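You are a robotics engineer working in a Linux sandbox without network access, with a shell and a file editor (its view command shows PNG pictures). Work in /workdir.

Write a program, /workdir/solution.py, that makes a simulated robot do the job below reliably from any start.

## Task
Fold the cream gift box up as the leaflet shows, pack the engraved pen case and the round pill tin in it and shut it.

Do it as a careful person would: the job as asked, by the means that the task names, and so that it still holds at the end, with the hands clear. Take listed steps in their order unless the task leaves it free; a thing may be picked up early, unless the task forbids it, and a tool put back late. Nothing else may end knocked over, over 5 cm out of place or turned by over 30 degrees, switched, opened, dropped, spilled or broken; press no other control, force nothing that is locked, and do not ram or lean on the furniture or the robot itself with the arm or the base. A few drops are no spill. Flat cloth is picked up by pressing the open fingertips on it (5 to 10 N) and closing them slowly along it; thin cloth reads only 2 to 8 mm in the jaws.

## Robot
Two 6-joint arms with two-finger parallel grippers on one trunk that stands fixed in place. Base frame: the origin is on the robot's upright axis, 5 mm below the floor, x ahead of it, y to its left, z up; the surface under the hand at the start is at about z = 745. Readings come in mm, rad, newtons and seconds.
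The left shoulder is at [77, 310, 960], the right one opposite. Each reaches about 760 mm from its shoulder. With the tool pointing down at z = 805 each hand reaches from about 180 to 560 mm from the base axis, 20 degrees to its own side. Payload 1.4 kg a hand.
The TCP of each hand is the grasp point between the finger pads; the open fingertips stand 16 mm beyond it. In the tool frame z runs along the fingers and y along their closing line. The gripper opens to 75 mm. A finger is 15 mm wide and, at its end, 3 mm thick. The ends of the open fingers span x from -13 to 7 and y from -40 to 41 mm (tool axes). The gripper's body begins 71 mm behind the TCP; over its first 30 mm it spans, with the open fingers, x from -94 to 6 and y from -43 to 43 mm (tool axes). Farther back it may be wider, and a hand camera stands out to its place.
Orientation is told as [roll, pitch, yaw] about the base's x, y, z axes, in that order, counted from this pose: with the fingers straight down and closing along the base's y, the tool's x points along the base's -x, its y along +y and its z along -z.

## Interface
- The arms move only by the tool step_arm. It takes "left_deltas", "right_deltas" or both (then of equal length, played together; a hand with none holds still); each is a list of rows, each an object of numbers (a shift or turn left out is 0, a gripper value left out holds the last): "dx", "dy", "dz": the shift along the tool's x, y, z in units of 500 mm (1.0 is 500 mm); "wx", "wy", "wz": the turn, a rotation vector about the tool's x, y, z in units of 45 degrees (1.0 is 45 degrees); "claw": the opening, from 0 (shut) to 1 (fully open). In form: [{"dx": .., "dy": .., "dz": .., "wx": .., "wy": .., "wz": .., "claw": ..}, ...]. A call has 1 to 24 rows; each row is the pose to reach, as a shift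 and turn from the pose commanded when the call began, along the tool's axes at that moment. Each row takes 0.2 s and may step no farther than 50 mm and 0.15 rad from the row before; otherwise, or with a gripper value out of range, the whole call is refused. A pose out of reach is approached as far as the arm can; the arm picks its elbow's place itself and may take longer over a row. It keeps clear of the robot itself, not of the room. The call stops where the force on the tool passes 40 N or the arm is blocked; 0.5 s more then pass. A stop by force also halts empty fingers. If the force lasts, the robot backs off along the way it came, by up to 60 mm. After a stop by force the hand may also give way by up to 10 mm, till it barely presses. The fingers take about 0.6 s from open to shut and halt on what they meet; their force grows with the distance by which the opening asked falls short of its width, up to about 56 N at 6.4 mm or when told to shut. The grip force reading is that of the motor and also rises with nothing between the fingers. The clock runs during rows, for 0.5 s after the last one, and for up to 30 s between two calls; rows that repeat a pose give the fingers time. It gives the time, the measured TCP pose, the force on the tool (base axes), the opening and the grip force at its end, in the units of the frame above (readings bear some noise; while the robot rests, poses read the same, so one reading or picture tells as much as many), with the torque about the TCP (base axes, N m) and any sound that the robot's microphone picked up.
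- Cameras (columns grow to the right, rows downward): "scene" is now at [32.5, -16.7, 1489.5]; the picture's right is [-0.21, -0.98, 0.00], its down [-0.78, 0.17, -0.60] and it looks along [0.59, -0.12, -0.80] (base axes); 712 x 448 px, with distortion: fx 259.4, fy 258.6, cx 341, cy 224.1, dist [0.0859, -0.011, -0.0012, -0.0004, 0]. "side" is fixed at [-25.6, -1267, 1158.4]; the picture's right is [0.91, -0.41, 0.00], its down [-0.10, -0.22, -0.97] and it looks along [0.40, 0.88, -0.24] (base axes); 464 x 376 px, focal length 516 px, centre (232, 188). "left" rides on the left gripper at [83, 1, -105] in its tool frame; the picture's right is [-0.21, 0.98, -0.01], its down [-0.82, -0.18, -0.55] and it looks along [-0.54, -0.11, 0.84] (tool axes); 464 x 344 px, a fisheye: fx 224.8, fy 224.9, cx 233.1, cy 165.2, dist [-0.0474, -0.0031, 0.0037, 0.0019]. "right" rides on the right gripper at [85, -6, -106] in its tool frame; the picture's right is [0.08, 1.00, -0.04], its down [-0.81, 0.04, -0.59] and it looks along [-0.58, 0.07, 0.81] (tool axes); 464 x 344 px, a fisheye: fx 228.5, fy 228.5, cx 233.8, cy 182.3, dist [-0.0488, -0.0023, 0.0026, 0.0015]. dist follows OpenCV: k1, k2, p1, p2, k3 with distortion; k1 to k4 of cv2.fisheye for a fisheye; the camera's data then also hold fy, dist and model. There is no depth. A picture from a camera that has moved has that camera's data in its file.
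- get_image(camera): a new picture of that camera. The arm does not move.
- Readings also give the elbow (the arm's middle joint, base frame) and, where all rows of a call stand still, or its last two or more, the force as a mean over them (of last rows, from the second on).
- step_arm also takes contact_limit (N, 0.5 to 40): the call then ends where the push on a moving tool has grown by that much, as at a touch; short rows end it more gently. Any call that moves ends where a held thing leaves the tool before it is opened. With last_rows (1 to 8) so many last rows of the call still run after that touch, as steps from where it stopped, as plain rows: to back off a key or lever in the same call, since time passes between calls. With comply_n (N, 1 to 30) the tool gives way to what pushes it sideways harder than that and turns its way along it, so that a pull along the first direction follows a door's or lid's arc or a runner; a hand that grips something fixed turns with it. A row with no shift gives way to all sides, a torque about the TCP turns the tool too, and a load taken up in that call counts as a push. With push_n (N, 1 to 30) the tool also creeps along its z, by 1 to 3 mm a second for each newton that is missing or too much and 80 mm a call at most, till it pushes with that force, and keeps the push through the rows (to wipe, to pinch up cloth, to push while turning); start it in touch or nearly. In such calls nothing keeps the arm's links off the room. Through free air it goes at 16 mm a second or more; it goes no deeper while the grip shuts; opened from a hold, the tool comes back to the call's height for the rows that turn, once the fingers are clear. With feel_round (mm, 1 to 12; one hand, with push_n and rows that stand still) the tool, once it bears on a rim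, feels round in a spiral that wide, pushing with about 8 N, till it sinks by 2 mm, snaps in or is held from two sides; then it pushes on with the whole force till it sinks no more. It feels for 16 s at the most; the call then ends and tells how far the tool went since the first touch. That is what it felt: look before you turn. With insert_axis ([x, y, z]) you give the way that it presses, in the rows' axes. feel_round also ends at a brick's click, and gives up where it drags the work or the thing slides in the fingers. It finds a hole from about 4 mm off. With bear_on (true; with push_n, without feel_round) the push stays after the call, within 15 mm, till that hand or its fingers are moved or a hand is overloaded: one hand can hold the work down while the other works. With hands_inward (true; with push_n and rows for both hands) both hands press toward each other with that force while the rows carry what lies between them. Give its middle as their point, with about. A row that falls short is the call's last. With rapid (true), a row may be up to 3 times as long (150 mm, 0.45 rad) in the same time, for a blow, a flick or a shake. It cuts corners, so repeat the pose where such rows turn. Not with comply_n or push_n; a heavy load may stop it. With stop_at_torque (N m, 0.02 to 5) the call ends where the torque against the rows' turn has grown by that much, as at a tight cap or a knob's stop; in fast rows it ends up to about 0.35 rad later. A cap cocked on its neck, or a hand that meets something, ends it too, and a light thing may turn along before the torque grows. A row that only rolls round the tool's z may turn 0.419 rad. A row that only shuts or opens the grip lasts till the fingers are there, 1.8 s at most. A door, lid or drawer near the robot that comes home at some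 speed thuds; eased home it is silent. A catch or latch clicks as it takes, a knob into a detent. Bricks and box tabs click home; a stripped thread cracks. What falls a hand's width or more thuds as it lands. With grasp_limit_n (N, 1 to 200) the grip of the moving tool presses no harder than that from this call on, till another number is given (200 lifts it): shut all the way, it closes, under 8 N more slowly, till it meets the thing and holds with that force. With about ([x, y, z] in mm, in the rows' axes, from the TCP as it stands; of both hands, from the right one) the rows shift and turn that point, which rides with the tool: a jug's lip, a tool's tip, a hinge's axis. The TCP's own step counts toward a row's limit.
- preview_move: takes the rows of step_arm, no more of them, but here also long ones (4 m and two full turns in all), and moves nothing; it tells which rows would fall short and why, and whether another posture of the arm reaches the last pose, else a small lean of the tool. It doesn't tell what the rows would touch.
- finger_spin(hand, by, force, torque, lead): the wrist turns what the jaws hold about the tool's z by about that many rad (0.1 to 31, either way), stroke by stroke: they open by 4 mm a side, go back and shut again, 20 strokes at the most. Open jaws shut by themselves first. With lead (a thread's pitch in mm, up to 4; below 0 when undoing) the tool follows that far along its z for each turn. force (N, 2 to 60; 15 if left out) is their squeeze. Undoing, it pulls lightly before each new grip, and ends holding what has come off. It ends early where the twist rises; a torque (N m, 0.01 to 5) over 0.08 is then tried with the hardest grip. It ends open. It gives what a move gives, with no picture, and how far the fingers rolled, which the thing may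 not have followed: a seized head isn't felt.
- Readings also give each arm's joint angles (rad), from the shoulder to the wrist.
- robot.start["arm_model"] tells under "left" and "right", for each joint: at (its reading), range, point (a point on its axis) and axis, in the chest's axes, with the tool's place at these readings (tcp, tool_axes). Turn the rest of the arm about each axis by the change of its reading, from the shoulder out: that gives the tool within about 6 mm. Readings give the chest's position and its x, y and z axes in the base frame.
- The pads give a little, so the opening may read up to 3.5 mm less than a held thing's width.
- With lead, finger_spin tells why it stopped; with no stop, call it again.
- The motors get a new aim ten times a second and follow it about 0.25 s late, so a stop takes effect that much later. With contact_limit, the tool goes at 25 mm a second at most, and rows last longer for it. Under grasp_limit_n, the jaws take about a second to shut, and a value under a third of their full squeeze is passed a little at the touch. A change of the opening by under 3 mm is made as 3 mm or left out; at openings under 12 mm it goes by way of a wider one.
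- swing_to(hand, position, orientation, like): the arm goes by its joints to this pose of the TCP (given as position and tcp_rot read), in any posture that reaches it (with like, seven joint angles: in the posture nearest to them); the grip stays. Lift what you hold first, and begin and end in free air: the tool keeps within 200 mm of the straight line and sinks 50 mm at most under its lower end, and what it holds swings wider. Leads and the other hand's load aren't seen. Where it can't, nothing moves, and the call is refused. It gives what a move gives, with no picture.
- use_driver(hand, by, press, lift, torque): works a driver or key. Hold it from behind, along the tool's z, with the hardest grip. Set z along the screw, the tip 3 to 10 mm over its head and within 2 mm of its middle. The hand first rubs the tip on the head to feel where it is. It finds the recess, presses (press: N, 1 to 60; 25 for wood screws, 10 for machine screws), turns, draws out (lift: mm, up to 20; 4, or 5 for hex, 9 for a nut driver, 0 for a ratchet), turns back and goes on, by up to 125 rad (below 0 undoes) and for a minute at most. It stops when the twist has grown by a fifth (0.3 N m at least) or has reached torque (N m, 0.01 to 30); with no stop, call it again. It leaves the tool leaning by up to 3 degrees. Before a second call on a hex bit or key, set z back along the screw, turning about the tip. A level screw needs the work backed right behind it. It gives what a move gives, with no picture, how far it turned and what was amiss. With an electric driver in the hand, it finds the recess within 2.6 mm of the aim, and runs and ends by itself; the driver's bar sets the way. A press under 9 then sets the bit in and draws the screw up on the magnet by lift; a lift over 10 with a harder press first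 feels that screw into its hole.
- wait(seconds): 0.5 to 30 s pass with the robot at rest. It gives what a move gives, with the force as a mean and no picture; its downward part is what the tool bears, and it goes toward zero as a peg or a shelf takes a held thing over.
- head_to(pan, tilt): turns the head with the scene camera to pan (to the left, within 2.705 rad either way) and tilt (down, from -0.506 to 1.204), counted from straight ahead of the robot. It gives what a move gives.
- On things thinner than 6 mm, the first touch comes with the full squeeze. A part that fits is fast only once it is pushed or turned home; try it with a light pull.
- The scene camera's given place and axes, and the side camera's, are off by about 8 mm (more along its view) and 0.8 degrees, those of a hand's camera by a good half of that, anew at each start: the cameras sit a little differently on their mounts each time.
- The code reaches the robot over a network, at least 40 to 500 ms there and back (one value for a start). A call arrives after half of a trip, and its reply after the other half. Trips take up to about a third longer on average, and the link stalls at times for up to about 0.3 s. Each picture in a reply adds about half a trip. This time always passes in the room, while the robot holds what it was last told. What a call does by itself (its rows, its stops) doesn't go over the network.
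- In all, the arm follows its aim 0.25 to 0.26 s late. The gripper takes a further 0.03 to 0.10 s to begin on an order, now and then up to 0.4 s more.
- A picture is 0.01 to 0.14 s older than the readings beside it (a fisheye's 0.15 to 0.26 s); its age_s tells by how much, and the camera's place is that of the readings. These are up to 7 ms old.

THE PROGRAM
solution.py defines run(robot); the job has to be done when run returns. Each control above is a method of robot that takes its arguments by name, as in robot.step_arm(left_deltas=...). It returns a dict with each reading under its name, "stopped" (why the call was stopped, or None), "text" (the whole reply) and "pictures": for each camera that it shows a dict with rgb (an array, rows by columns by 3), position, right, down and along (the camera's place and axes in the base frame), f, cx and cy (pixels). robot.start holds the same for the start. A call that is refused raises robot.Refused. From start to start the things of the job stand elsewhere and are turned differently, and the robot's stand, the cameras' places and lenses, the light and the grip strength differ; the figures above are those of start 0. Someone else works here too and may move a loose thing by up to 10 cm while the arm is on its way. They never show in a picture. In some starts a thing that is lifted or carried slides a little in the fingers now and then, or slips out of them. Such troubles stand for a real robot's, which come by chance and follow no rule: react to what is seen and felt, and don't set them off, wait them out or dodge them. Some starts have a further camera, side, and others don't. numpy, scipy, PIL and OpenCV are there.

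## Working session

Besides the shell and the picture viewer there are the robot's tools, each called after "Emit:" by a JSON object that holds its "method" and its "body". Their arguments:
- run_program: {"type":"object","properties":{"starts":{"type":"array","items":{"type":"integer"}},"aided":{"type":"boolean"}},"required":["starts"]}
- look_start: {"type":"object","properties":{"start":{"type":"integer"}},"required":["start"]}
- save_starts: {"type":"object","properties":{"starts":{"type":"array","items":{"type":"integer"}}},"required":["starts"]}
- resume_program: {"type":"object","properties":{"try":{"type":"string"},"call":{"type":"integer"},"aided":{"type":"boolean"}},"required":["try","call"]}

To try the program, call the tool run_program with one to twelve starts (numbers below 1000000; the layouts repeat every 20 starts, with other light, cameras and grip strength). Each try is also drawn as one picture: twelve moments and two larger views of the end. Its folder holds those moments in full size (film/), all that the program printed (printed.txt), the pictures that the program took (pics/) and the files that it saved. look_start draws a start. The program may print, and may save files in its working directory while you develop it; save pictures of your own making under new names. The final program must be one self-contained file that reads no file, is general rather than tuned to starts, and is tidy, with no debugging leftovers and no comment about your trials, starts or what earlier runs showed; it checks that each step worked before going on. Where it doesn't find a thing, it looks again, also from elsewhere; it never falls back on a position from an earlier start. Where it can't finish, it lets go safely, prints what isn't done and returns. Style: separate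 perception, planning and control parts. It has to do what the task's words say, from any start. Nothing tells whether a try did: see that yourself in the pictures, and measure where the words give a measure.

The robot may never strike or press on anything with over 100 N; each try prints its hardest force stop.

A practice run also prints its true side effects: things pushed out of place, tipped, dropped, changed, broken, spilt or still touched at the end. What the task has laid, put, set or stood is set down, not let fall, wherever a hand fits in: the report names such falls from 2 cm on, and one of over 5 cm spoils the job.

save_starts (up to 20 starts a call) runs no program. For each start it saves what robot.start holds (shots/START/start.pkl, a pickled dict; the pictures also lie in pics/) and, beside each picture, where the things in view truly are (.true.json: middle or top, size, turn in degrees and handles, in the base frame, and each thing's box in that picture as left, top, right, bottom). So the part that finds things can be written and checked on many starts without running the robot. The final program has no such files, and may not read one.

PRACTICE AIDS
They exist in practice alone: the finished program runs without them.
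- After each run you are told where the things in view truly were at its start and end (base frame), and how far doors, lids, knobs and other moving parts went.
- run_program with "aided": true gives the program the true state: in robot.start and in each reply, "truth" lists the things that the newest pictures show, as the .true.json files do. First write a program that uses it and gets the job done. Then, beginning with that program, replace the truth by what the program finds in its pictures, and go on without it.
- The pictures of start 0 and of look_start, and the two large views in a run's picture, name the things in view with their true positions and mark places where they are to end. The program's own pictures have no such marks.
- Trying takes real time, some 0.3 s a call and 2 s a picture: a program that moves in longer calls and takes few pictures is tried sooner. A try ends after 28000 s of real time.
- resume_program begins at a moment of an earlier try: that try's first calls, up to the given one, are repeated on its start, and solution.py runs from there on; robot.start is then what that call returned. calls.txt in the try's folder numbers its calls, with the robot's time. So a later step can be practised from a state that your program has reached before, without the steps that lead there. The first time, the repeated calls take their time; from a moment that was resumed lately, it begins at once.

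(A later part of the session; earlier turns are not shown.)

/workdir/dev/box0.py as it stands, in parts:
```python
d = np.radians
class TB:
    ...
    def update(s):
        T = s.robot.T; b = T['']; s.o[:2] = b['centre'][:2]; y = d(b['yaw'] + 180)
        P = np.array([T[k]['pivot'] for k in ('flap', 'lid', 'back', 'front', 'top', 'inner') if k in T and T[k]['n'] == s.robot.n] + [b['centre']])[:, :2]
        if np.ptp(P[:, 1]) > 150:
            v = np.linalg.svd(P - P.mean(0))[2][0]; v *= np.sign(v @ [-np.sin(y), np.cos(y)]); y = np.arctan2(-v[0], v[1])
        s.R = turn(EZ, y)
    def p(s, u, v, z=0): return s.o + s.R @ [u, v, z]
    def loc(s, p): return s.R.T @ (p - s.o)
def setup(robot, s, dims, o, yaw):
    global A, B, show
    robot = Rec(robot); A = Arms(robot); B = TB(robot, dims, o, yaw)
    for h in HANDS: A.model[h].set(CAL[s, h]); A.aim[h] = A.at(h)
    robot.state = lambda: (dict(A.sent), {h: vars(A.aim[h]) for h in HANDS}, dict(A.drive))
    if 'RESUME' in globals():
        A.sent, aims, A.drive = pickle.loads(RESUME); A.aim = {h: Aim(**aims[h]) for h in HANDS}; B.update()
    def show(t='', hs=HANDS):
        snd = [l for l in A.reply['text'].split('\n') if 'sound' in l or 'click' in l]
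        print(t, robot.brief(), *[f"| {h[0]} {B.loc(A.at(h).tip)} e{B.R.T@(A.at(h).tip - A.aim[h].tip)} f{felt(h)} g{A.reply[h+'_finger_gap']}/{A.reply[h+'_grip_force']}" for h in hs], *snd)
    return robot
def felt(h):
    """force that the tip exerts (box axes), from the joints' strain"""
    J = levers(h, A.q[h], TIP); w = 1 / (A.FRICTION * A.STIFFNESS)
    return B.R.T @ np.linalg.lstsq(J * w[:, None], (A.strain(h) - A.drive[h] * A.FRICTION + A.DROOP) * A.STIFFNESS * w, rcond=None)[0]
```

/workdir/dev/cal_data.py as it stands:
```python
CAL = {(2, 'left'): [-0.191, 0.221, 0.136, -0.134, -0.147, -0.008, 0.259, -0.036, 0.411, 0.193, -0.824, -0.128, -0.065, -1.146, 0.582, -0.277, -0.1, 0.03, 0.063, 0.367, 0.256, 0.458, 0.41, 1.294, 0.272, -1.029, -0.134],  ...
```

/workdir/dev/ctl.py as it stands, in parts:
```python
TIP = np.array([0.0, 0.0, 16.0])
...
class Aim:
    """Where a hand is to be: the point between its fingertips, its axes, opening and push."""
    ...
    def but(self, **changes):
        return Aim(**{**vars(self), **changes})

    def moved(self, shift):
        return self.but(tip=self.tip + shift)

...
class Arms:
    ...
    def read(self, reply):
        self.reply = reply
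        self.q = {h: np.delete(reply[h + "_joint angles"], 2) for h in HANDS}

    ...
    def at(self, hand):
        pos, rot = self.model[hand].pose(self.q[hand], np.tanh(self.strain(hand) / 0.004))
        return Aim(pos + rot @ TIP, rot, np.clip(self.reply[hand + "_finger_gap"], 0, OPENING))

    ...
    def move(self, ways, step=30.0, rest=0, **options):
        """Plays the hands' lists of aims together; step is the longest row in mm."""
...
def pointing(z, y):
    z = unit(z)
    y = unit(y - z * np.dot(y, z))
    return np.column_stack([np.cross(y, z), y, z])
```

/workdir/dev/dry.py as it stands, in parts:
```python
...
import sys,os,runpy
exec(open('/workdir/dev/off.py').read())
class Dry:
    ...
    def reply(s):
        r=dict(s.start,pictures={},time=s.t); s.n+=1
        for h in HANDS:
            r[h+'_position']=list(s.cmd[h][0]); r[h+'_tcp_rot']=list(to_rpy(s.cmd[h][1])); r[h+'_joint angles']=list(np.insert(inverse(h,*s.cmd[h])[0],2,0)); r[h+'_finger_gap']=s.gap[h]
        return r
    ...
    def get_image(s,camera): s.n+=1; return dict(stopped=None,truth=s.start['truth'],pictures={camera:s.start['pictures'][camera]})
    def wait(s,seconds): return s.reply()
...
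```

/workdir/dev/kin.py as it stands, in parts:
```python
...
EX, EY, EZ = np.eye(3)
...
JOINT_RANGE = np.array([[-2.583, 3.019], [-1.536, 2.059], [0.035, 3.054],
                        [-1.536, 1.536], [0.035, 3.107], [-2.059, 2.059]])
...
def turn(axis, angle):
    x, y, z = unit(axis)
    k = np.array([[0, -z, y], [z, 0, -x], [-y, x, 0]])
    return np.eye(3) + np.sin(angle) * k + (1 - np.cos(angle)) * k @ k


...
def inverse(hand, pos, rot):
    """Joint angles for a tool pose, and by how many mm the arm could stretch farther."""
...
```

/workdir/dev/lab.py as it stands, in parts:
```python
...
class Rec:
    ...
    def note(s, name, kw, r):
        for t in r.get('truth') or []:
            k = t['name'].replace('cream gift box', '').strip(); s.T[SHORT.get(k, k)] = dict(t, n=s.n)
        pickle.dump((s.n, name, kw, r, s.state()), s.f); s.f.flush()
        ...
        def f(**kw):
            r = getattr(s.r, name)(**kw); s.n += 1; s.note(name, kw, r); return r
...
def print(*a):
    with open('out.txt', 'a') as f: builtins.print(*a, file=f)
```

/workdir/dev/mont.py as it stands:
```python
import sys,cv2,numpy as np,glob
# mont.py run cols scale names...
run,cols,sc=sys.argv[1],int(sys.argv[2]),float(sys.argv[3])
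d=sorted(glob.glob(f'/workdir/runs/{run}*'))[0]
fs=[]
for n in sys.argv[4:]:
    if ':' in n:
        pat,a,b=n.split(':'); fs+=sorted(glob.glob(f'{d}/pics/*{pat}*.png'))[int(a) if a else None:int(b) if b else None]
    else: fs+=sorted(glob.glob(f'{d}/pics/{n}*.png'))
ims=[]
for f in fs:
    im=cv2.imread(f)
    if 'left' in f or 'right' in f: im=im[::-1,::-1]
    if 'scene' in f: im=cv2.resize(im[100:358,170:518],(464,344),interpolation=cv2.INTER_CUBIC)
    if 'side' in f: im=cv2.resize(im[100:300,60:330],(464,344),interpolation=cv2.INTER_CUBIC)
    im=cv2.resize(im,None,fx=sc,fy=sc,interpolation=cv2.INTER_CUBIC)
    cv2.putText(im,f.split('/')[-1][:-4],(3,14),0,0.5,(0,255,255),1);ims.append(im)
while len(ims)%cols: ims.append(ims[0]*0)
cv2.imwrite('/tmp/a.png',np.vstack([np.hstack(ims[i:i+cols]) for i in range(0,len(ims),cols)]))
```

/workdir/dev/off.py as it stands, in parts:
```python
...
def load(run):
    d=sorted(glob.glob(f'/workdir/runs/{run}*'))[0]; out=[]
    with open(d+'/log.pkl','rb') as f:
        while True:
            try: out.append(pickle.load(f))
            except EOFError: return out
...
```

Emit:
{"method": "run_program", "body": {"starts": [2], "aided": true}}

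```text
start 2: the program ran to its end; ended at 70 s after 28 calls; force stops 0; side effects: gift box left side is still touched; picture: runs/015_start2/film.png
truly, at the start (base frame, mm): cream gift box middle [381.0, 112.0, 740.0], turned -168.0 degrees; engraved pen case middle [459.0, -290.0, 749.0], turned 173.0 degrees; cream gift box inside top [381.0, 110.0, 742.0], turned -168.0 degrees; round pill tin middle [393.0, 386.0, 748.0], turned 4.0 degrees; cream gift box wall top middle [354.0, 241.0, 740.0], turned to -0.0 degrees (shut 90.0, open 0.0); cream gift box front wall middle [360.0, 215.0, 740.0], turned to -0.0 degrees (shut 90.0, open 0.0); cream gift box inner wall middle [349.0, 267.0, 740.0], turned to 0.0 degrees (shut 90.0, open 0.0); cream gift box left front ear middle [478.0, 242.0, 740.0], turned to -0.0 degrees (shut 90.0, open 0.0); cream gift box right front ear middle [240.0, 193.0, 740.0], turned to -0.0 degrees (shut 90.0, open 0.0); cream gift box left side middle [500.0, 136.0, 740.0], turned to 0.0 degrees (shut 90.0, open 0.0); cream gift box right side middle [262.0, 88.0, 740.0], turned to 0.0 degrees (shut 90.0, open 0.0); cream gift box back wall middle [402.0, 9.0, 740.0], turned to -0.0 degrees (shut 90.0, open 0.0); cream gift box left back ear middle [521.0, 34.0, 740.0], turned to 0.0 degrees (shut 90.0, open 0.0); cream gift box right back ear middle [283.0, -15.0, 740.0], turned to 0.0 degrees (shut 90.0, open 0.0); cream gift box lid flap middle [441.0, -182.0, 740.0], turned to 0.0 degrees (shut 90.0, open 0.0); cream gift box lid middle [422.0, -89.0, 740.0], turned to 0.0 degrees (shut 90.0, open 0.0)
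truly, at the end (base frame, mm): cream gift box middle [382.0, 116.0, 740.0], turned -168.0 degrees; engraved pen case middle [459.0, -290.0, 749.0], turned 173.0 degrees; cream gift box inside top [383.0, 115.0, 742.0], turned -168.0 degrees; round pill tin middle [393.0, 386.0, 748.0], turned 4.0 degrees; cream gift box left front ear middle [479.0, 247.0, 740.0], turned to 0.0 degrees (shut 90.0, open 0.0); cream gift box left side middle [501.0, 141.0, 740.0], turned to -0.0 degrees (shut 90.0, open 0.0); cream gift box left back ear middle [522.0, 39.0, 740.0], turned to 0.0 degrees (shut 90.0, open 0.0); cream gift box wall top middle [356.0, 245.0, 740.0], turned to -0.0 degrees (shut 90.0, open 0.0); cream gift box front wall middle [361.0, 219.0, 740.0], turned to 0.0 degrees (shut 90.0, open 0.0); cream gift box inner wall middle [350.0, 271.0, 740.0], turned to -0.0 degrees (shut 90.0, open 0.0); cream gift box back wall middle [403.0, 13.0, 740.0], turned to 0.0 degrees (shut 90.0, open 0.0); cream gift box left lid wing middle [533.0, -65.0, 740.0], turned to 0.0 degrees (shut 90.0, open 0.0); cream gift box lid middle [424.0, -84.0, 740.0], turned to -0.0 degrees (shut 90.0, open 0.0); cream gift box right front ear middle [241.0, 197.0, 740.0], turned to 0.0 degrees (shut 90.0, open 0.0); cream gift box right side middle [263.0, 92.0, 740.0], turned to -0.0 degrees (shut 90.0, open 0.0); cream gift box right back ear middle [284.0, -11.0, 740.0], turned to 0.0 degrees (shut 90.0, open 0.0)
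truly, parts that move: cream gift box wall top turns from 90 (shut) to 0 (open) degrees: -0 at the start, -0 to -0 on the way, -0 at the end; cream gift box front wall turns from 90 (shut) to 0 (open) degrees: -0 at the start, -0 to -0 on the way, 0 at the end; cream gift box inner wall turns from 90 (shut) to 0 (open) degrees: 0 at the start, 0 to 0 on the way, -0 at the end; cream gift box left front ear turns from 90 (shut) to 0 (open) degrees: -0 at the start, -0 to -0 on the way, 0 at the end; cream gift box right front ear turns from 90 (shut) to 0 (open) degrees: -0 at the start, -0 to -0 on the way, 0 at the end; cream gift box left side turns from 90 (shut) to 0 (open) degrees: 0 at the start, -0.1 to 0 on the way, -0 at the end; cream gift box right side turns from 90 (shut) to 0 (open) degrees: 0 at the start, 0 to 0 on the way, -0 at the end; cream gift box back wall turns from 90 (shut) to 0 (open) degrees: -0 at the start, -0 to -0 on the way, 0 at the end
```

```bash
cd /workdir && bash dev/out; python3 dev/mont.py 015 3 1 left:1: right:1: scene:1:
```

```text
== 015_start2
over #3 box [381, 112, 740] -168 t0 | l [120.4 108.7 4.8] e[-1.9 -1.5 -1.2] f[-0.1 0.2 0.9] g44.9/0.0
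down #4 box [381, 112, 740] -168 t0 | l [118.5 109.4 0.6] e[-3.7 -0.8 0.6] f[1 0 -3.5] g44.9/0.0
49.5 #5 box [381, 112, 740] -169 t0 | l [117.8 110.5 1.3] e[-4.4 0.3 1.3] f[1.5 -0.2 -4.3] g49.0/0.1
45.5 #6 box [381, 112, 740] -169 t0 | l [117.8 110.5 1.3] e[-4.4 0.3 1.3] f[1.5 -0.2 -4.3] g45.9/0.1
41.5 #7 box [381, 112, 740] -169 t0 | l [117.8 110.5 1.3] e[-4.4 0.3 1.3] f[1.5 -0.2 -4.3] g41.1/0.0
grip #9 box [381, 112, 740] -169 t0 | l [117.8 110.5 1.3] e[-4.4 0.3 1.3] f[1.5 -0.2 -4.3] g0.0/11.1
('lift', 5) #10 box [381, 112, 740] -169 t0 | l [118.9 108.8 4 ] e[-3.3 -1.4 -1 ] f[0.8 0.1 -0.4] g0.0/11.1
('lift', 15) #11 box [381, 112, 740] -169 t0 | l [121.8 107.2 13.5] e[-0.4 -3 -1.5] f[-0.2 0.5 0.4] g0.0/11.2
('lift', 30) #12 box [381, 112, 740] -169 t0 | l [120.8 107.1 28.1] e[-1.5 -3.1 -1.9] f[-0.5 0.5 1.2] g0.0/10.8
('lift', 0) #14 box [381, 112, 740] -169 t0 | l [121.7 107.8 1.1] e[-0.6 -2.4 1.1] f[-0.5 0.4 0.9] g0.0/10.8
hold #15 box [382, 116, 740] -168 t0 | l [124.3 116.9 0.5] e[2 6.7 0.5] f[-1 -1.1 0.9] g0.0/10.7 | r [125.8 -26.2 1.3] e[2.8 -6.2 -1.7] f[2 2.1 -14.8] g0.0/45.3
('ang', 5) #17 box [382, 116, 740] -168 t0 | l [120.8 119.5 2.9] e[-1.5 9.3 0.1] f[1.3 -1.8 -0.8] g0.0/10.4
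('ang', 10) #18 box [382, 116, 740] -168 t0 | l [119.2 122.5 4.4] e[-3 12.5 -1.2] f[1.5 -2.4 0.7] g0.0/11.6
('ang', 15) #19 box [382, 116, 740] -168 t0 | l [118.1 125.6 7.8] e[-4.2 16 -0.5] f[2.4 -3.3 -0 ] g0.0/10.8
('ang', 20) #20 box [382, 116, 740] -168 t0 | l [118.3 128.4 11.5] e[-3.9 19.5 0.5] f[2.1 -4.1 0.9] g0.0/11.0
STOPPED None ['left hand out of reach, approached as far as the arm can: row 1 (row 1: the arm would meet the other arm; short by 3 mm and 0.017 rad)']
('ang', 30) #21 box [382, 116, 740] -168 t0 | l [117.9 127.3 11.2] e[0 0 0] f[-0.1 0.1 -0.2] g0.0/11.0
STOPPED None ['left hand out of reach, approached as far as the arm can: row 1 (row 1: the arm would meet the other arm; short by 4 mm and 0 rad)']
('ang', 40) #22 box [382, 116, 740] -168 t0 | l [117.9 127.3 11.2] e[0 0 0] f[-0.1 0.1 -0.2] g0.0/10.8
STOPPED None ['left hand out of reach, approached as far as the arm can: row 1 (row 1: the arm would meet the other arm; short by 4 mm and 0.017 rad)']
('ang', 50) #23 box [382, 116, 740] -168 t0 | l [117.9 127.3 11.2] e[0 0 0] f[-0.1 0.1 -0.2] g0.0/10.9
open #25 box [382, 116, 740] -168 t0 | l [117.4 129.3 11.2] e[-0.6 2 -0.1] f[0.1 -0.4 0.3] g70.0/0.0
STOPPED None ['left hand out of reach, approached as far as the arm can: row 1 (row 1: the arm would meet the other arm; short by 40 mm and 0.035 rad)']
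up #26 box [382, 116, 740] -168 t0 
wait #27 box [382, 116, 740] -168 t0 
```

View /tmp/a.png

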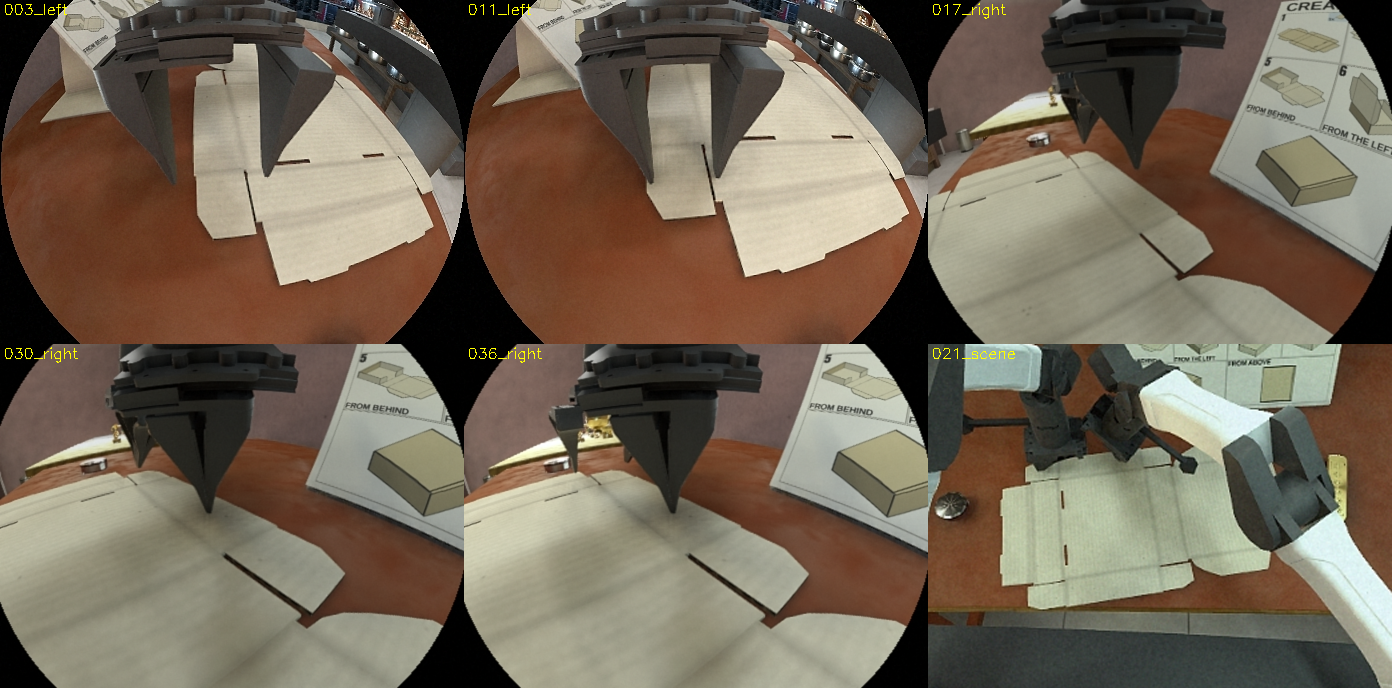

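View /workdir/runs/015_start2/film.png

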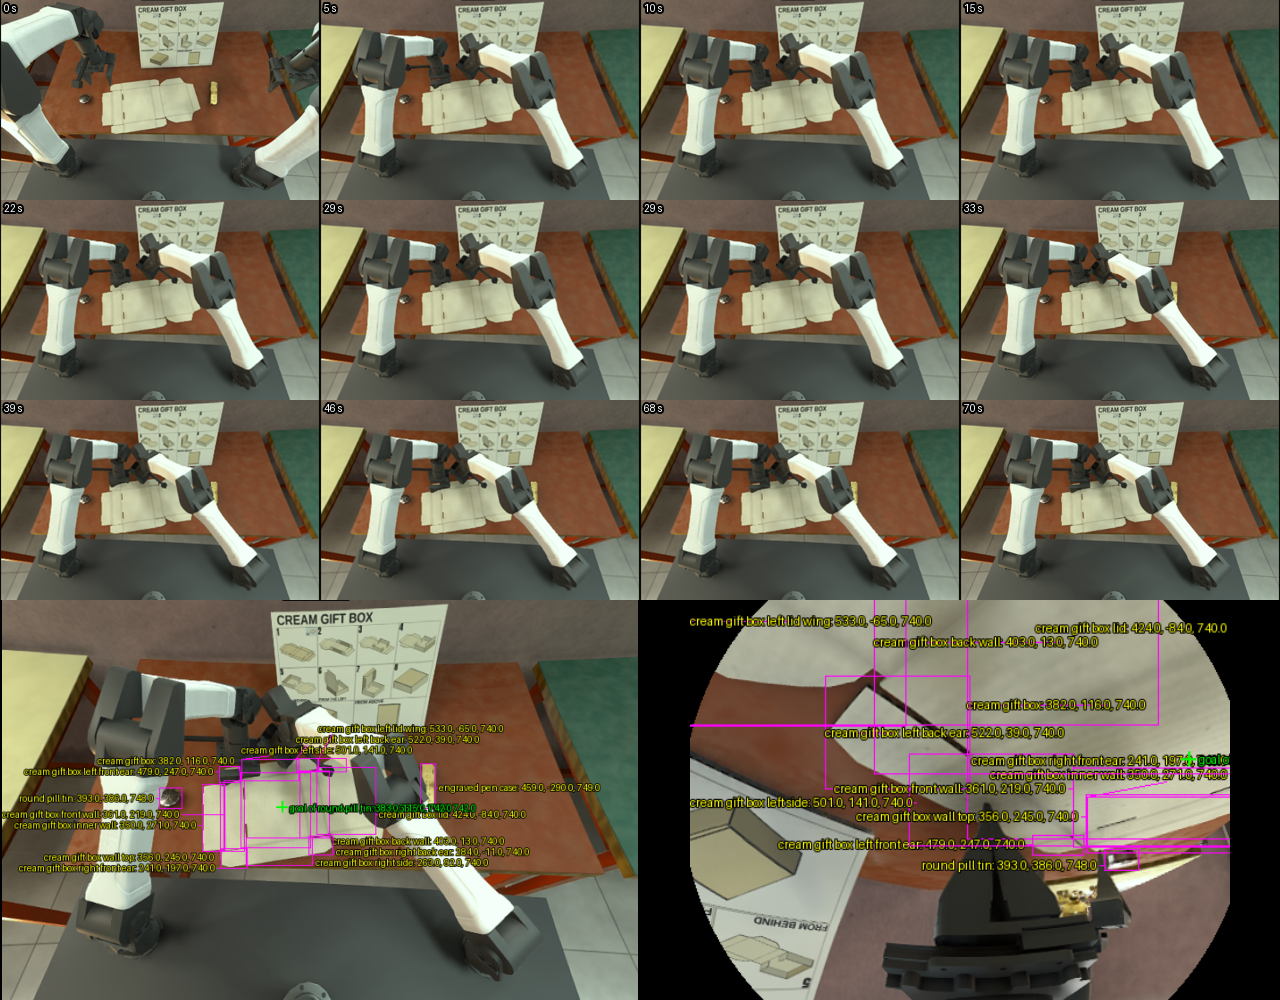

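```bash
cd /workdir && cat > dev/e7.py <<'E'
def roll(robot, h, name, hinge, out, Lp, sgn, P=22, N=18, angs=(4, 8, 12, 17, 22, 30, 40, 50), lean=0):
    out = np.array(out, float); ax = np.cross(out, EZ); e = 6
    def G(ang, z, gap, P=0, span=Lp + e, lift=0):
        T = turn(ax, d(ang)); R = T @ turn(out, d(lean)) @ pointing(-EZ, sgn * out)
        inner = np.array([*hinge, 3.2 + z]) - out * e
        return Aim(B.p(*(inner + T @ out * span / 2)), B.R @ R, gap, B.R @ turn(ax, d(ang / 3)) @ [0, 0, -P])
    A.move({h: G(-5, 30, Lp + 20)})
    A.move({h: [G(-5, 0, Lp + 20), G(-5, 0, Lp + 20, 4)]}, step=6, rest=1); show('down', [h])
    A.move({h: G(-5, 0, Lp + e + 1, 4)}, rest=2); show('close', [h])
    robot.get_image(camera=h)
    A.move({h: G(-4, 0, Lp + e + 1, P)}, rest=1); show('press', [h])
    A.move({h: G(-4, 0, Lp, P)}, rest=3, grasp_limit_n=N); show('grip', [h])
    for ang in angs:
        A.move({h: G(ang, 0, Lp, P)}, step=3); show(ang, [h])
        if ang == 22: robot.get_image(camera=h)
    robot.get_image(camera=h)
    A.move({h: [G(ang, 0, 75, 3), G(ang, 0, 75, 3)]}, rest=2); show('open', [h])
    A.move({h: [A.aim[h].but(push=[0, 0, 0]).moved(-A.aim[h].rot[:, 2] * 40)]}); show('off', [])
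    A.move({h: G(0, 120, 75)}); robot.wait(seconds=10); show('wait', [])
def run(robot):
    robot = setup(robot, 2, (196, 163, 47), (381, 112, 738.6), d(11.7)); W, D, H = B.W, B.D, B.H; B.update()
    a, b = W / 2, D / 2
    roll(robot, 'right', 'flap', (0, -(b + H + D - 10)), (0, -1, 0), H - 9, -1)
    robot.get_image(camera='scene'); B.update()
    roll(robot, 'left', 'L', (a, 20), (1, 0, 0), H, 1)
    robot.get_image(camera='scene')
E
bash dev/mk e7 && python3 dev/dry.py 2
```

```text
UNREACHABLE call 18 right ([0.69, 1.35, 0.68, 1.61, 2.33, 0.68], 12)
dry ok 42 calls 60 s
```

```bash
cd /workdir && sed -i "s|H - 9, -1)|H - 9, -1, angs=(4, 8, 12, 17, 22, 30, 40))|" dev/e7.py && bash dev/mk e7 && python3 dev/dry.py 2
```

```text
dry ok 41 calls 57 s
```

Emit:
{"method": "run_program", "body": {"starts": [2], "aided": true}}

```text
start 2: the program ran to its end; ended at 99 s after 41 calls; force stops 0; side effects: none; picture: runs/016_start2/film.png
truly, at the start (base frame, mm): cream gift box middle [381.0, 112.0, 740.0], turned -168.0 degrees; engraved pen case middle [459.0, -290.0, 749.0], turned 173.0 degrees; cream gift box inside top [381.0, 110.0, 742.0], turned -168.0 degrees; round pill tin middle [393.0, 386.0, 748.0], turned 4.0 degrees; cream gift box wall top middle [354.0, 241.0, 740.0], turned to -0.0 degrees (shut 90.0, open 0.0); cream gift box front wall middle [360.0, 215.0, 740.0], turned to -0.0 degrees (shut 90.0, open 0.0); cream gift box inner wall middle [349.0, 267.0, 740.0], turned to 0.0 degrees (shut 90.0, open 0.0); cream gift box left front ear middle [478.0, 242.0, 740.0], turned to -0.0 degrees (shut 90.0, open 0.0); cream gift box right front ear middle [240.0, 193.0, 740.0], turned to -0.0 degrees (shut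 90.0, open 0.0); cream gift box left side middle [500.0, 136.0, 740.0], turned to 0.0 degrees (shut 90.0, open 0.0); cream gift box right side middle [262.0, 88.0, 740.0], turned to 0.0 degrees (shut 90.0, open 0.0); cream gift box back wall middle [402.0, 9.0, 740.0], turned to -0.0 degrees (shut 90.0, open 0.0); cream gift box left back ear middle [521.0, 34.0, 740.0], turned to 0.0 degrees (shut 90.0, open 0.0); cream gift box right back ear middle [283.0, -15.0, 740.0], turned to 0.0 degrees (shut 90.0, open 0.0); cream gift box lid flap middle [441.0, -182.0, 740.0], turned to 0.0 degrees (shut 90.0, open 0.0); cream gift box lid middle [422.0, -89.0, 740.0], turned to 0.0 degrees (shut 90.0, open 0.0)
truly, at the end (base frame, mm): cream gift box middle [379.0, 114.0, 740.0], turned -168.0 degrees; engraved pen case middle [459.0, -290.0, 749.0], turned 173.0 degrees; cream gift box inside top [380.0, 112.0, 742.0], turned -168.0 degrees; round pill tin middle [393.0, 386.0, 748.0], turned 4.0 degrees; cream gift box lid flap middle [440.0, -180.0, 743.0], turned to 10.0 degrees (shut 90.0, open 0.0); cream gift box left side middle [498.0, 138.0, 745.0], turned to 13.1 degrees (shut 90.0, open 0.0); cream gift box left front ear middle [476.0, 244.0, 745.0], turned to 0.0 degrees (shut 90.0, open 0.0); cream gift box lid middle [421.0, -87.0, 740.0], turned to -0.0 degrees (shut 90.0, open 0.0); cream gift box left back ear middle [519.0, 36.0, 745.0], turned to 0.0 degrees (shut 90.0, open 0.0); cream gift box right lid wing middle [312.0, -112.0, 740.0], turned to 0.0 degrees (shut 90.0, open 0.0); cream gift box left lid wing middle [530.0, -68.0, 740.0], turned to 0.1 degrees (shut 90.0, open 0.0); cream gift box front wall middle [358.0, 217.0, 740.0],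 turned to 0.0 degrees (shut 90.0, open 0.0); cream gift box wall top middle [353.0, 243.0, 740.0], turned to -0.0 degrees (shut 90.0, open 0.0); cream gift box back wall middle [401.0, 11.0, 740.0], turned to 0.0 degrees (shut 90.0, open 0.0); cream gift box inner wall middle [347.0, 269.0, 740.0], turned to -0.0 degrees (shut 90.0, open 0.0); cream gift box right back ear middle [281.0, -13.0, 740.0], turned to 0.0 degrees (shut 90.0, open 0.0)
truly, parts that move: cream gift box wall top turns from 90 (shut) to 0 (open) degrees: -0 at the start, -0 to -0 on the way, -0 at the end; cream gift box front wall turns from 90 (shut) to 0 (open) degrees: -0 at the start, -0 to -0 on the way, 0 at the end; cream gift box inner wall turns from 90 (shut) to 0 (open) degrees: 0 at the start, 0 to 0 on the way, -0 at the end; cream gift box left front ear turns from 90 (shut) to 0 (open) degrees: -0 at the start, -0 to -0 on the way, 0 at the end; cream gift box right front ear turns from 90 (shut) to 0 (open) degrees: -0 at the start, -0 to -0 on the way, 0 at the end; cream gift box left side turns from 90 (shut) to 0 (open) degrees: 0 at the start, 0 to 34.5 on the way, 13.1 at the end; cream gift box right side turns from 90 (shut) to 0 (open) degrees: 0 at the start, 0 to 0 on the way, 0 at the end; cream gift box back wall turns from 90 (shut) to 0 (open) degrees: -0 at the start, -0 to -0 on the way, 0 at the end
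```

```bash
cd /workdir && bash dev/out; python3 dev/mont.py 016 4 0.8 right:1: scene:1:2 left:1: scene:2:
```

```text
== 016_start2
down #2 box [381, 112, 740] -168 t0 | r [-0.6 -293.9 1 ] e[-0.6 3.5 -0.3] f[-0.5 -0.4 -2.2] g58.8/0.3
close #3 box [381, 113, 740] -169 t0 | r [-0.9 -295.8 0.2] e[-0.9 1.6 -1.1] f[-0.5 -0.2 -2.1] g44.9/0.5
press #5 box [381, 113, 740] -169 t0 | r [-1.9 -295.9 -2.9] e[-1.9 1.5 -4.6] f[-0.4 0.4 -19.3] g44.9/0.1
grip #6 box [381, 113, 740] -169 t0 | r [-2.1 -297.5 -3 ] e[-2.1 -0 -4.7] f[-0.2 0.6 -19.7] g39.4/10.8
4 #7 box [381, 113, 740] -169 t0 flap=6 | r [-2.4 -298.2 -1.1] e[-2.4 -0.7 -5.8] f[0.2 -0.3 -20.5] g39.4/10.7
8 #8 box [381, 113, 740] -169 t0 flap=10 | r [-2.2 -297.3 0.4] e[-2.2 0 -5.9] f[0.6 -0.8 -20.8] g39.1/9.7
12 #9 box [381, 113, 740] -169 t0 flap=15 | r [-2.4 -297.9 1.9] e[-2.4 -0.9 -5.8] f[0.2 -1.1 -19.1] g39.1/8.3
17 #10 box [381, 113, 740] -169 t0 flap=20 | r [-2.3 -297.3 3.3] e[-2.3 -0.8 -6.3] f[0.6 -1.5 -18.6] g38.8/7.7
22 #11 box [381, 113, 740] -169 t0 flap=25 | r [-2.2 -296 5.7] e[-2.2 -0.1 -5.7] f[1.3 -2.1 -20 ] g38.8/6.0
30 #13 box [381, 113, 740] -169 t0 flap=10 | r [-2.8 -293.5 8.2] e[-2.8 1.1 -6 ] f[0.6 -2.6 -18.3] g37.1/0.1
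40 #14 box [381, 113, 740] -169 t0 flap=10 | r [-2.9 -291.4 11.8] e[-2.9 0.9 -5.5] f[0.2 -3.3 -17.7] g37.1/0.1
open #16 box [381, 113, 740] -169 t0 flap=10 | r [-1 -304.2 28 ] e[-1 -11.9 10.7] f[3.6 0.7 -8.6] g74.5/0.0
off #17 box [380, 114, 740] -169 t0 flap=10
wait #19 box [380, 114, 740] -169 t0 flap=10
down #22 box [380, 114, 740] -169 t0 flap=10 | l [116.2 18.4 0.2] e[-2.2 -1.6 -0.7] f[-0.1 0.2 -3.5] g66.0/0.0
close #23 box [380, 114, 740] -169 t0 flap=10 | l [118.5 19 -0.3] e[0.1 -1 -1.2] f[-0.7 0.4 -2.8] g54.1/0.6
press #25 box [380, 114, 740] -169 t0 flap=10 | l [117.6 17.6 -3.2] e[-0.9 -2.4 -4.6] f[-2.3 0.9 -19.1] g54.1/0.0
grip #26 box [381, 114, 740] -169 t0 flap=10 | l [118.5 17.5 -3.7] e[0 -2.5 -5.1] f[-2.6 1 -18.9] g49.3/16.3
4 #27 box [381, 114, 740] -169 t0 L=8 flap=10 | l [118.6 18.3 -0.8] e[0.2 -1.7 -5.8] f[-1.9 1 -17.4] g49.0/14.4
8 #28 box [381, 114, 740] -169 t0 L=12 flap=10 | l [118 18.3 1.3] e[-0.2 -1.7 -5.6] f[-1.1 0.8 -18.1] g49.0/13.8
12 #29 box [381, 114, 740] -169 t0 L=16 flap=10 | l [118.1 17.3 3.6] e[0.2 -2.7 -5.1] f[-1.9 1.3 -16.3] g49.0/12.8
17 #30 box [381, 115, 740] -169 t0 L=22 flap=10 | l [117.7 17.5 5.2] e[0.4 -2.5 -5.7] f[-2.4 1.5 -15.4] g48.6/11.0
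22 #31 box [381, 115, 740] -169 t0 L=27 flap=10 | l [117.1 17.4 8.2] e[0.6 -2.6 -4.9] f[-2.1 1.5 -15.7] g47.9/8.7
30 #33 box [381, 114, 740] -169 t0 L=34 flap=10 | l [115.3 17.3 10.6] e[0.4 -2.7 -5.8] f[-2 1.5 -15.4] g47.3/4.6
40 #34 box [381, 114, 740] -169 t0 L=13 flap=10 | l [113.4 18.9 13.7] e[1.1 -1.1 -6.5] f[-2.3 1.6 -16.2] g45.9/0.0
50 #35 box [381, 114, 740] -169 t0 L=13 flap=10 | l [108.7 17.4 16.1] e[-0.3 -2.6 -7.4] f[1 1.3 -19.4] g45.6/0.0
open #37 box [381, 114, 740] -169 t0 L=13 flap=10 | l [117.3 17.1 31.6] e[8.3 -2.9 8.1] f[-3.5 2.2 -7.6] g74.5/0.0
off #38 box [379, 114, 740] -168 t0 L=13 flap=10
wait #40 box [379, 114, 740] -168 t0 L=13 flap=10
```

```bash
cd /workdir && cat > /tmp/env.py <<'E'
exec(open('/workdir/dev/kin.py').read());exec(open('/workdir/dev/ctl.py').read())
d=np.radians
def ok(h,tip,R):
    q,m=inverse(h,tip-R@TIP,R); return m>8 and (q>JOINT_RANGE[:,0]+.05).all() and (q<JOINT_RANGE[:,1]-.05).all()
for nm,out in (('x',EX),('y',EY)):
  for sgn in (1,-1):
    print('closing along',nm,'sgn',sgn,'camera toward',pointing(-EZ,sgn*out)[:,0].round(),'lean of the top toward +',nm)
    for x in (200,250,300,350,400,450,500,550,600):
        row=[]
        for y in (400,300,200,100,0,-100,-200):
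            L=[l for l in range(-90,91,3) if ok('left',np.array([x,y,745.]),turn(np.cross(EZ,out),d(l))@pointing(-EZ,sgn*out))]
            row.append(f'{min(L):4d}..{max(L):3d}' if L else '     -   ')
        print(x,*row)
E
python3 /tmp/env.py
```

```text
closing along x sgn 1 camera toward [0. 1. 0.] lean of the top toward + x
200  -90.. 69  -90.. 69  -90.. 66  -87.. 60  -87.. 51  -84.. 33      -   
250  -18.. 60  -18.. 60  -81.. 57  -84.. 51  -84.. 42  -84.. 21      -   
300  -30.. 51  -30.. 51  -60.. 48  -78.. 42  -84.. 33  -90..  9  -90..-75
350  -48.. 42  -45.. 42  -60.. 39  -75.. 33  -84.. 24  -90.. -3  -87..-69
400  -54.. 33  -51.. 33  -60.. 30  -75.. 24  -84.. 12  -90..-15  -84..-75
450  -57.. 24  -57.. 24  -63.. 24  -75.. 15  -84..  0  -90..-24      -   
500  -63.. 18  -63.. 18  -69.. 15  -78..  3  -87..-12  -90..-36      -   
550  -69..  6  -69..  6  -75..  3  -81.. -6  -90..-21  -90..-48      -   
600  -75.. -6  -75.. -6  -81.. -9  -87..-18  -90..-33  -78..-69      -   
closing along x sgn -1 camera toward [ 0. -1.  0.] lean of the top toward + x
200  -90.. 66  -90.. 69  -90.. 69  -90.. 66  -87..-87      -         -   
250  -81.. 57  -18.. 60  -18.. 60   33.. 57      -         -         -   
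300  -60.. 48  -30.. 51  -30.. 51   24.. 48      -     -87..-87  -90..-87
350  -60.. 39  -45.. 42  -48.. 42   12.. 39      -     -84..-84  -90..-84
400  -60.. 30  -51.. 33  -54.. 33  -63.. 30  -75..-75  -84..-78  -90..-81
450  -63.. 24  -57.. 24  -57.. 24  -66.. 21  -75..-66  -87..-75  -90..-78
500  -69.. 15  -63.. 18  -63.. 18  -69.. 12  -78..-60  -90..-72  -90..-75
550  -75..  3  -69..  6  -69..  6  -75..  0  -84..-51  -90..-66  -90..-72
600  -81.. -9  -75.. -6  -75.. -6  -81.. -9  -90..-39  -90..-60      -   
closing along y sgn 1 camera toward [-1.  0.  0.] lean of the top toward + y
200  -90.. 69  -87.. 87  -69.. 90  -51.. 81  -36.. 66  -18.. 69    3.. 78
250  -87.. 66  -81.. 81  -66.. 87  -48.. 84  -33.. 72  -15.. 75    9.. 81
300  -84.. 63  -75.. 75  -63.. 84  -45.. 84  -27.. 78   -9.. 78   15.. 87
350  -84.. 57  -72.. 72  -57.. 84  -39.. 84  -24.. 84    0.. 84   21.. 90
400  -81.. 51  -69.. 69  -51.. 81  -33.. 84  -12.. 87    9.. 90   33.. 90
450  -78.. 42  -63.. 63  -42.. 78  -21.. 84    3.. 90   24.. 90   48.. 90
500  -69.. 24  -48.. 48  -24.. 69    0.. 84   21.. 90   42.. 90      -   
550      -         -         -      51.. 84   57.. 90      -         -   
600      -         -         -         -         -         -         -   
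closing along y sgn -1 camera toward [ 1.  0. -0.] lean of the top toward + y
200  -90.. 75  -90.. 90  -75.. 90  -57.. -3  -39.. 54  -24.. 60   -3.. 72
250  -90.. 72  -90.. 90  -72.. 90  -54..-27  -36.. -6  -21.. 66    0.. 75
300  -90.. 69  -84.. 84  -69.. 90  -51..-42  -36..-27  -18.. 69    3.. 78
350  -87.. 66  -81.. 81  -66.. 87      -         -      66.. 75   48.. 84
400  -84..-84  -75.. 75   84.. 84      -      81.. 81   69.. 81   57.. 87
450      -         -         -         -      81.. 84   75.. 84   63.. 90
500      -         -         -         -      84.. 87   75.. 90   69.. 90
550      -         -         -         -      84.. 90   78.. 90   72.. 90
600      -         -         -         -      84.. 90   78.. 90      -   
```

```bash
cd /workdir && cat > dev/mk <<'E'
cd /workdir; cat dev/kin.py dev/cam.py dev/ctl.py dev/lab.py dev/cal_data.py dev/box0.py dev/ops0.py dev/$1.py > solution.py
if [ -n "$2" ]; then python3 - $2 $3 >> solution.py <<'P'
exec(open('/workdir/dev/off.py').read())
L=load(sys.argv[1]); n=int(sys.argv[2]); T={}
for e in L[:n+1]:
    for t in e[3].get('truth') or []: T[t['name']]=t
print('RESUME =',repr(pickle.dumps(L[n][4]))); print('RESUME_T =',repr(list(T.values())))
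P
fi
E
python3 - <<'E'
s=open('/workdir/dev/box0.py').read()
s=s.replace("A.sent, aims, A.drive = pickle.loads(RESUME);","robot.note('resume', {}, dict(truth=RESUME_T)); robot.f.seek(0); robot.f.truncate(); robot.note('start', {}, dict(robot.start, truth=RESUME_T))\n        A.sent, aims, A.drive = pickle.loads(RESUME);")
open('/workdir/dev/box0.py','w').write(s)
E
cat > dev/ops0.py <<'E'
def now(robot, k): return robot.T[k]['now'] if k in robot.T else None
def roll(robot, h, name, hinge, out, Lp, sgn, top=45, P=22, N=16, lean=0):
    out = np.array(out, float); ax = np.cross(out, EZ); e = 6
    def G(ang, z, gap, P=0, span=Lp + e):
        T = turn(ax, d(ang)); R = T @ turn(out, d(lean)) @ pointing(-EZ, sgn * out)
        inner = np.array([*hinge, 3.2 + z]) - out * e
        return Aim(B.p(*(inner + T @ out * span / 2)), B.R @ R, gap, B.R @ turn(ax, d(ang / 3)) @ [0, 0, -P])
    A.move({h: G(-5, 30, Lp + 20)})
    A.move({h: [G(-5, 0, Lp + 20), G(-5, 0, Lp + 20, 4)]}, step=6, rest=1)
    A.move({h: G(-5, 0, Lp + e + 1, 4)}, rest=2)
    robot.get_image(camera=h)
    A.move({h: G(-4, 0, Lp + e + 1, P)}, rest=1)
    A.move({h: G(-4, 0, Lp - 6, P)}, rest=3, grasp_limit_n=N); o = []
    for ang in np.linspace(0, top, 5):
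        A.move({h: G(ang, 0, Lp - 6, P)}, step=4); o.append((ang.item(), now(robot, name), A.reply[h + '_finger_gap'], A.reply[h + '_grip_force']))
    print('roll', name, *o)
    A.move({h: G(ang, 0, Lp - 6, 2)}, rest=1); show('ease', [h])
    A.move({h: [G(ang - 10, 5, 75, span=75), G(ang - 10, 70, 75, span=75), G(0, 100, 75)]}, step=12); show('off', [])
    B.update()
E
cat > dev/e8.py <<'E'
def run(robot):
    robot = setup(robot, 2, (196, 163, 47), (381, 112, 738.6), d(11.7)); W, D, H = B.W, B.D, B.H; B.update()
    a, b = W / 2, D / 2; h = 'left'
    roll(robot, 'left', 'L', (a, 30), (1, 0, 0), H, 1, top=52, N=12)
    Rr = B.R @ pointing([0, .4, -.9], EY)
    hold = Aim(B.p(30, -b - 25, 3), Rr, 0)
    def F(t, f=0):
        t = d(t); R = B.R @ turn(EY, d(10)) @ pointing(-EZ, EX)
        return Aim(B.p(a + (H if t < np.pi / 2 else H - 10) * np.cos(t) + 1.6 * np.sin(t), 30, (H - 10) * np.sin(t) + 1.6) - R @ [0, 30, 0], R, 60, B.R @ [-f * np.sin(t), 0, f * np.cos(t)])
    A.move(dict(right=hold.moved([0, 0, 30]), left=F(30).moved(B.R @ [12, 0, 50])))
    A.move(dict(right=[hold, hold.but(push=[0, 0, -12])], left=[F(30).moved(B.R @ [12, 0, 0]), F(30)]), step=6); show('in')
    robot.get_image(camera='right'); prev = 30
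    for top in (70, 90, 110, 130, 150):
        o = []
        for t in np.linspace(prev, top, 4)[1:]:
            A.move(dict(left=F(t, 2)), step=4, rest=1); p = B.loc(A.at(h).tip + A.at(h).rot @ [0, 30, 0]) - [a, 0, 1.6]; f = felt(h)
            o.append(f"{t:.0f}: {now(robot, 'L')} M{p[0] * f[2] - p[2] * f[0]:.0f} p{p[::2]} f{f[::2]};")
        print(*o); prev = top - 45
        if top == 110: robot.get_image(camera='right')
        A.move(dict(left=[F(t) for t in np.linspace(top, prev, 4)]), step=6); show('back', [])
    robot.wait(seconds=30); show('wait', [])
    robot.get_image(camera='right')
    robot.get_image(camera='scene')
E
bash dev/mk e8 && python3 dev/dry.py 2
```

```text
dry ok 40 calls 70 s
```

Emit:
{"method": "run_program", "body": {"starts": [2], "aided": true}}

```text
start 2: the program ran to its end; ended at 122 s after 40 calls; force stops 0; side effects: gift box back is still touched; picture: runs/017_start2/film.png
truly, at the start (base frame, mm): cream gift box middle [381.0, 112.0, 740.0], turned -168.0 degrees; engraved pen case middle [459.0, -290.0, 749.0], turned 173.0 degrees; cream gift box inside top [381.0, 110.0, 742.0], turned -168.0 degrees; round pill tin middle [393.0, 386.0, 748.0], turned 4.0 degrees; cream gift box wall top middle [354.0, 241.0, 740.0], turned to -0.0 degrees (shut 90.0, open 0.0); cream gift box front wall middle [360.0, 215.0, 740.0], turned to -0.0 degrees (shut 90.0, open 0.0); cream gift box inner wall middle [349.0, 267.0, 740.0], turned to 0.0 degrees (shut 90.0, open 0.0); cream gift box left front ear middle [478.0, 242.0, 740.0], turned to -0.0 degrees (shut 90.0, open 0.0); cream gift box right front ear middle [240.0, 193.0, 740.0], turned to -0.0 degrees (shut 90.0, open 0.0); cream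 gift box left side middle [500.0, 136.0, 740.0], turned to 0.0 degrees (shut 90.0, open 0.0); cream gift box right side middle [262.0, 88.0, 740.0], turned to 0.0 degrees (shut 90.0, open 0.0); cream gift box back wall middle [402.0, 9.0, 740.0], turned to -0.0 degrees (shut 90.0, open 0.0); cream gift box left back ear middle [521.0, 34.0, 740.0], turned to 0.0 degrees (shut 90.0, open 0.0); cream gift box right back ear middle [283.0, -15.0, 740.0], turned to 0.0 degrees (shut 90.0, open 0.0); cream gift box lid flap middle [441.0, -182.0, 740.0], turned to 0.0 degrees (shut 90.0, open 0.0); cream gift box lid middle [422.0, -89.0, 740.0], turned to 0.0 degrees (shut 90.0, open 0.0)
truly, at the end (base frame, mm): cream gift box middle [379.0, 111.0, 740.0], turned -168.0 degrees; engraved pen case middle [459.0, -290.0, 749.0], turned 173.0 degrees; cream gift box inside top [379.0, 110.0, 742.0], turned -168.0 degrees; round pill tin middle [393.0, 386.0, 748.0], turned 4.0 degrees; cream gift box back wall middle [401.0, 8.0, 740.0], turned to -0.0 degrees (shut 90.0, open 0.0); cream gift box left side middle [498.0, 136.0, 741.0], turned to 2.8 degrees (shut 90.0, open 0.0); cream gift box lid middle [421.0, -89.0, 740.0], turned to 0.0 degrees (shut 90.0, open 0.0); cream gift box left back ear middle [519.0, 34.0, 741.0], turned to -0.0 degrees (shut 90.0, open 0.0); cream gift box left front ear middle [476.0, 242.0, 741.0], turned to -0.0 degrees (shut 90.0, open 0.0); cream gift box front wall middle [357.0, 214.0, 740.0], turned to 0.0 degrees (shut 90.0, open 0.0); cream gift box left lid wing middle [531.0, -69.0, 740.0], turned to 0.0 degrees (shut 90.0, open 0.0); cream gift box wall top middle [352.0, 240.0, 740.0], turned to -0.0 degrees (shut 90.0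, open 0.0); cream gift box right back ear middle [282.0, -16.0, 740.0], turned to 0.0 degrees (shut 90.0, open 0.0); cream gift box inner wall middle [347.0, 266.0, 740.0], turned to -0.0 degrees (shut 90.0, open 0.0); cream gift box right lid wing middle [313.0, -115.0, 740.0], turned to 0.0 degrees (shut 90.0, open 0.0); cream gift box right side middle [260.0, 86.0, 740.0], turned to -0.0 degrees (shut 90.0, open 0.0)
truly, parts that move: cream gift box wall top turns from 90 (shut) to 0 (open) degrees: -0 at the start, -0 to -0 on the way, -0 at the end; cream gift box front wall turns from 90 (shut) to 0 (open) degrees: -0 at the start, -0 to -0 on the way, 0 at the end; cream gift box inner wall turns from 90 (shut) to 0 (open) degrees: 0 at the start, 0 to 0 on the way, -0 at the end; cream gift box left front ear turns from 90 (shut) to 0 (open) degrees: -0 at the start, -0 to -0 on the way, -0 at the end; cream gift box right front ear turns from 90 (shut) to 0 (open) degrees: -0 at the start, -0 to -0 on the way, 0 at the end; cream gift box left side turns from 90 (shut) to 0 (open) degrees: 0 at the start, 0 to 16.6 on the way, 2.8 at the end; cream gift box right side turns from 90 (shut) to 0 (open) degrees: 0 at the start, 0 to 0 on the way, -0 at the end; cream gift box back wall turns from 90 (shut) to 0 (open) degrees: -0 at the start, -0 to -0 on the way, -0 at the end
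```

```bash
cd /workdir && bash dev/out; python3 dev/mont.py 017 4 0.8 right:1: scene:1:
```

```text
== 017_start2
roll L (0, 3.5, 47.3, 10.5) (13, 16.6, 46.9, 7.6) (26, 2.8, 42.2, 0.1) (39, 2.8, 42.2, 0.1) (52, 2.8, 41.8, 0.2)
ease #12 box [379, 112, 740] -168 t0 L=3 | l [108.6 30 20.4] e[0.3 -0 -3.7] f[-2.3 1.4 -2.6] g42.8/0.0
off #13 box [379, 111, 740] -168 t0 L=3
in #15 box [379, 111, 740] -168 t0 L=3 | l [110.2 30.2 24.5] e[0.3 0.2 -0.8] f[0.2 -0.2 -0.8] g59.2/0.1 | r [26.1 -106.1 -1.2] e[-3.9 0.4 -4.2] f[0 -0.6 -10.4] g0.0/41.6
43: 2.8 M39 p[30.4 25.1] f[-0.2 1.1]; 57: 2.8 M61 p[20 29.4] f[-0.3 2.6]; 70: 2.8 M5 p[9.3 30.6] f[0.1 0.9];
back #20 box [379, 111, 740] -168 t0 L=3
47: 2.8 M26 p[31.8 26.8] f[-0.6 0.3]; 68: 2.8 M28 p[11.1 30.5] f[-0.3 1.7]; 90: 2.8 M-8 p[-8.1 32.3] f[0.2 0.3];
back #24 box [379, 111, 740] -168 t0 L=3
67: 2.8 M29 p[11.2 30.3] f[-0.2 2.1]; 88: 2.8 M-20 p[-8.5 32.5] f[0.2 1.5]; 110: 2.8 M-27 p[-20.8 28.2] f[-0.1 1.5];
back #29 box [379, 111, 740] -168 t0 L=3
87: 2.8 M-2 p[-4.7 31.8] f[-0.1 1.1]; 108: 2.8 M-26 p[-19.8 29 ] f[-0 1.3]; 130: 2.8 M-12 p[-31.2 22 ] f[0.2 0.3];
back #33 box [379, 111, 740] -168 t0 L=3
107: 2.8 M2 p[-17.8 30.6] f[-0.2 0.2]; 128: 2.8 M-27 p[-31.5 20.9] f[0.2 0.7]; 150: 2.8 M-35 p[-38.9 11.7] f[0.1 0.9];
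back #37 box [379, 111, 740] -168 t0 L=3
wait #38 box [379, 111, 740] -168 t0 L=3
```

```bash
cd /workdir && python3 - <<'E'
s=open('/workdir/dev/ops0.py').read()
s=s.replace("A.move({h: G(-4, 0, Lp - 6, P)}, rest=3, grasp_limit_n=N); o = []","A.move({h: G(-4, 0, Lp - 0.5, P)}, rest=2); o = []")
s=s.replace("A.move({h: G(ang, 0, Lp - 6, P)}, step=4)","A.move({h: [A.aim[h].but(gap=Lp - 0.5 - 3.2 * (ang > 25)), G(ang, 0, Lp - 0.5 - 3.2 * (ang > 25), P)]}, step=4)")
s=s.replace("A.move({h: G(ang, 0, Lp - 6, 2)}, rest=1)","A.move({h: G(ang, 0, A.aim[h].gap, 2)}, rest=1)")
s+="    assert now(robot, name) > 8\n"
open('/workdir/dev/ops0.py','w').write(s)
E
sed -i 's/top=52, N=12/top=44/' dev/e8.py; bash dev/mk e8
```

```text
(no output)
```

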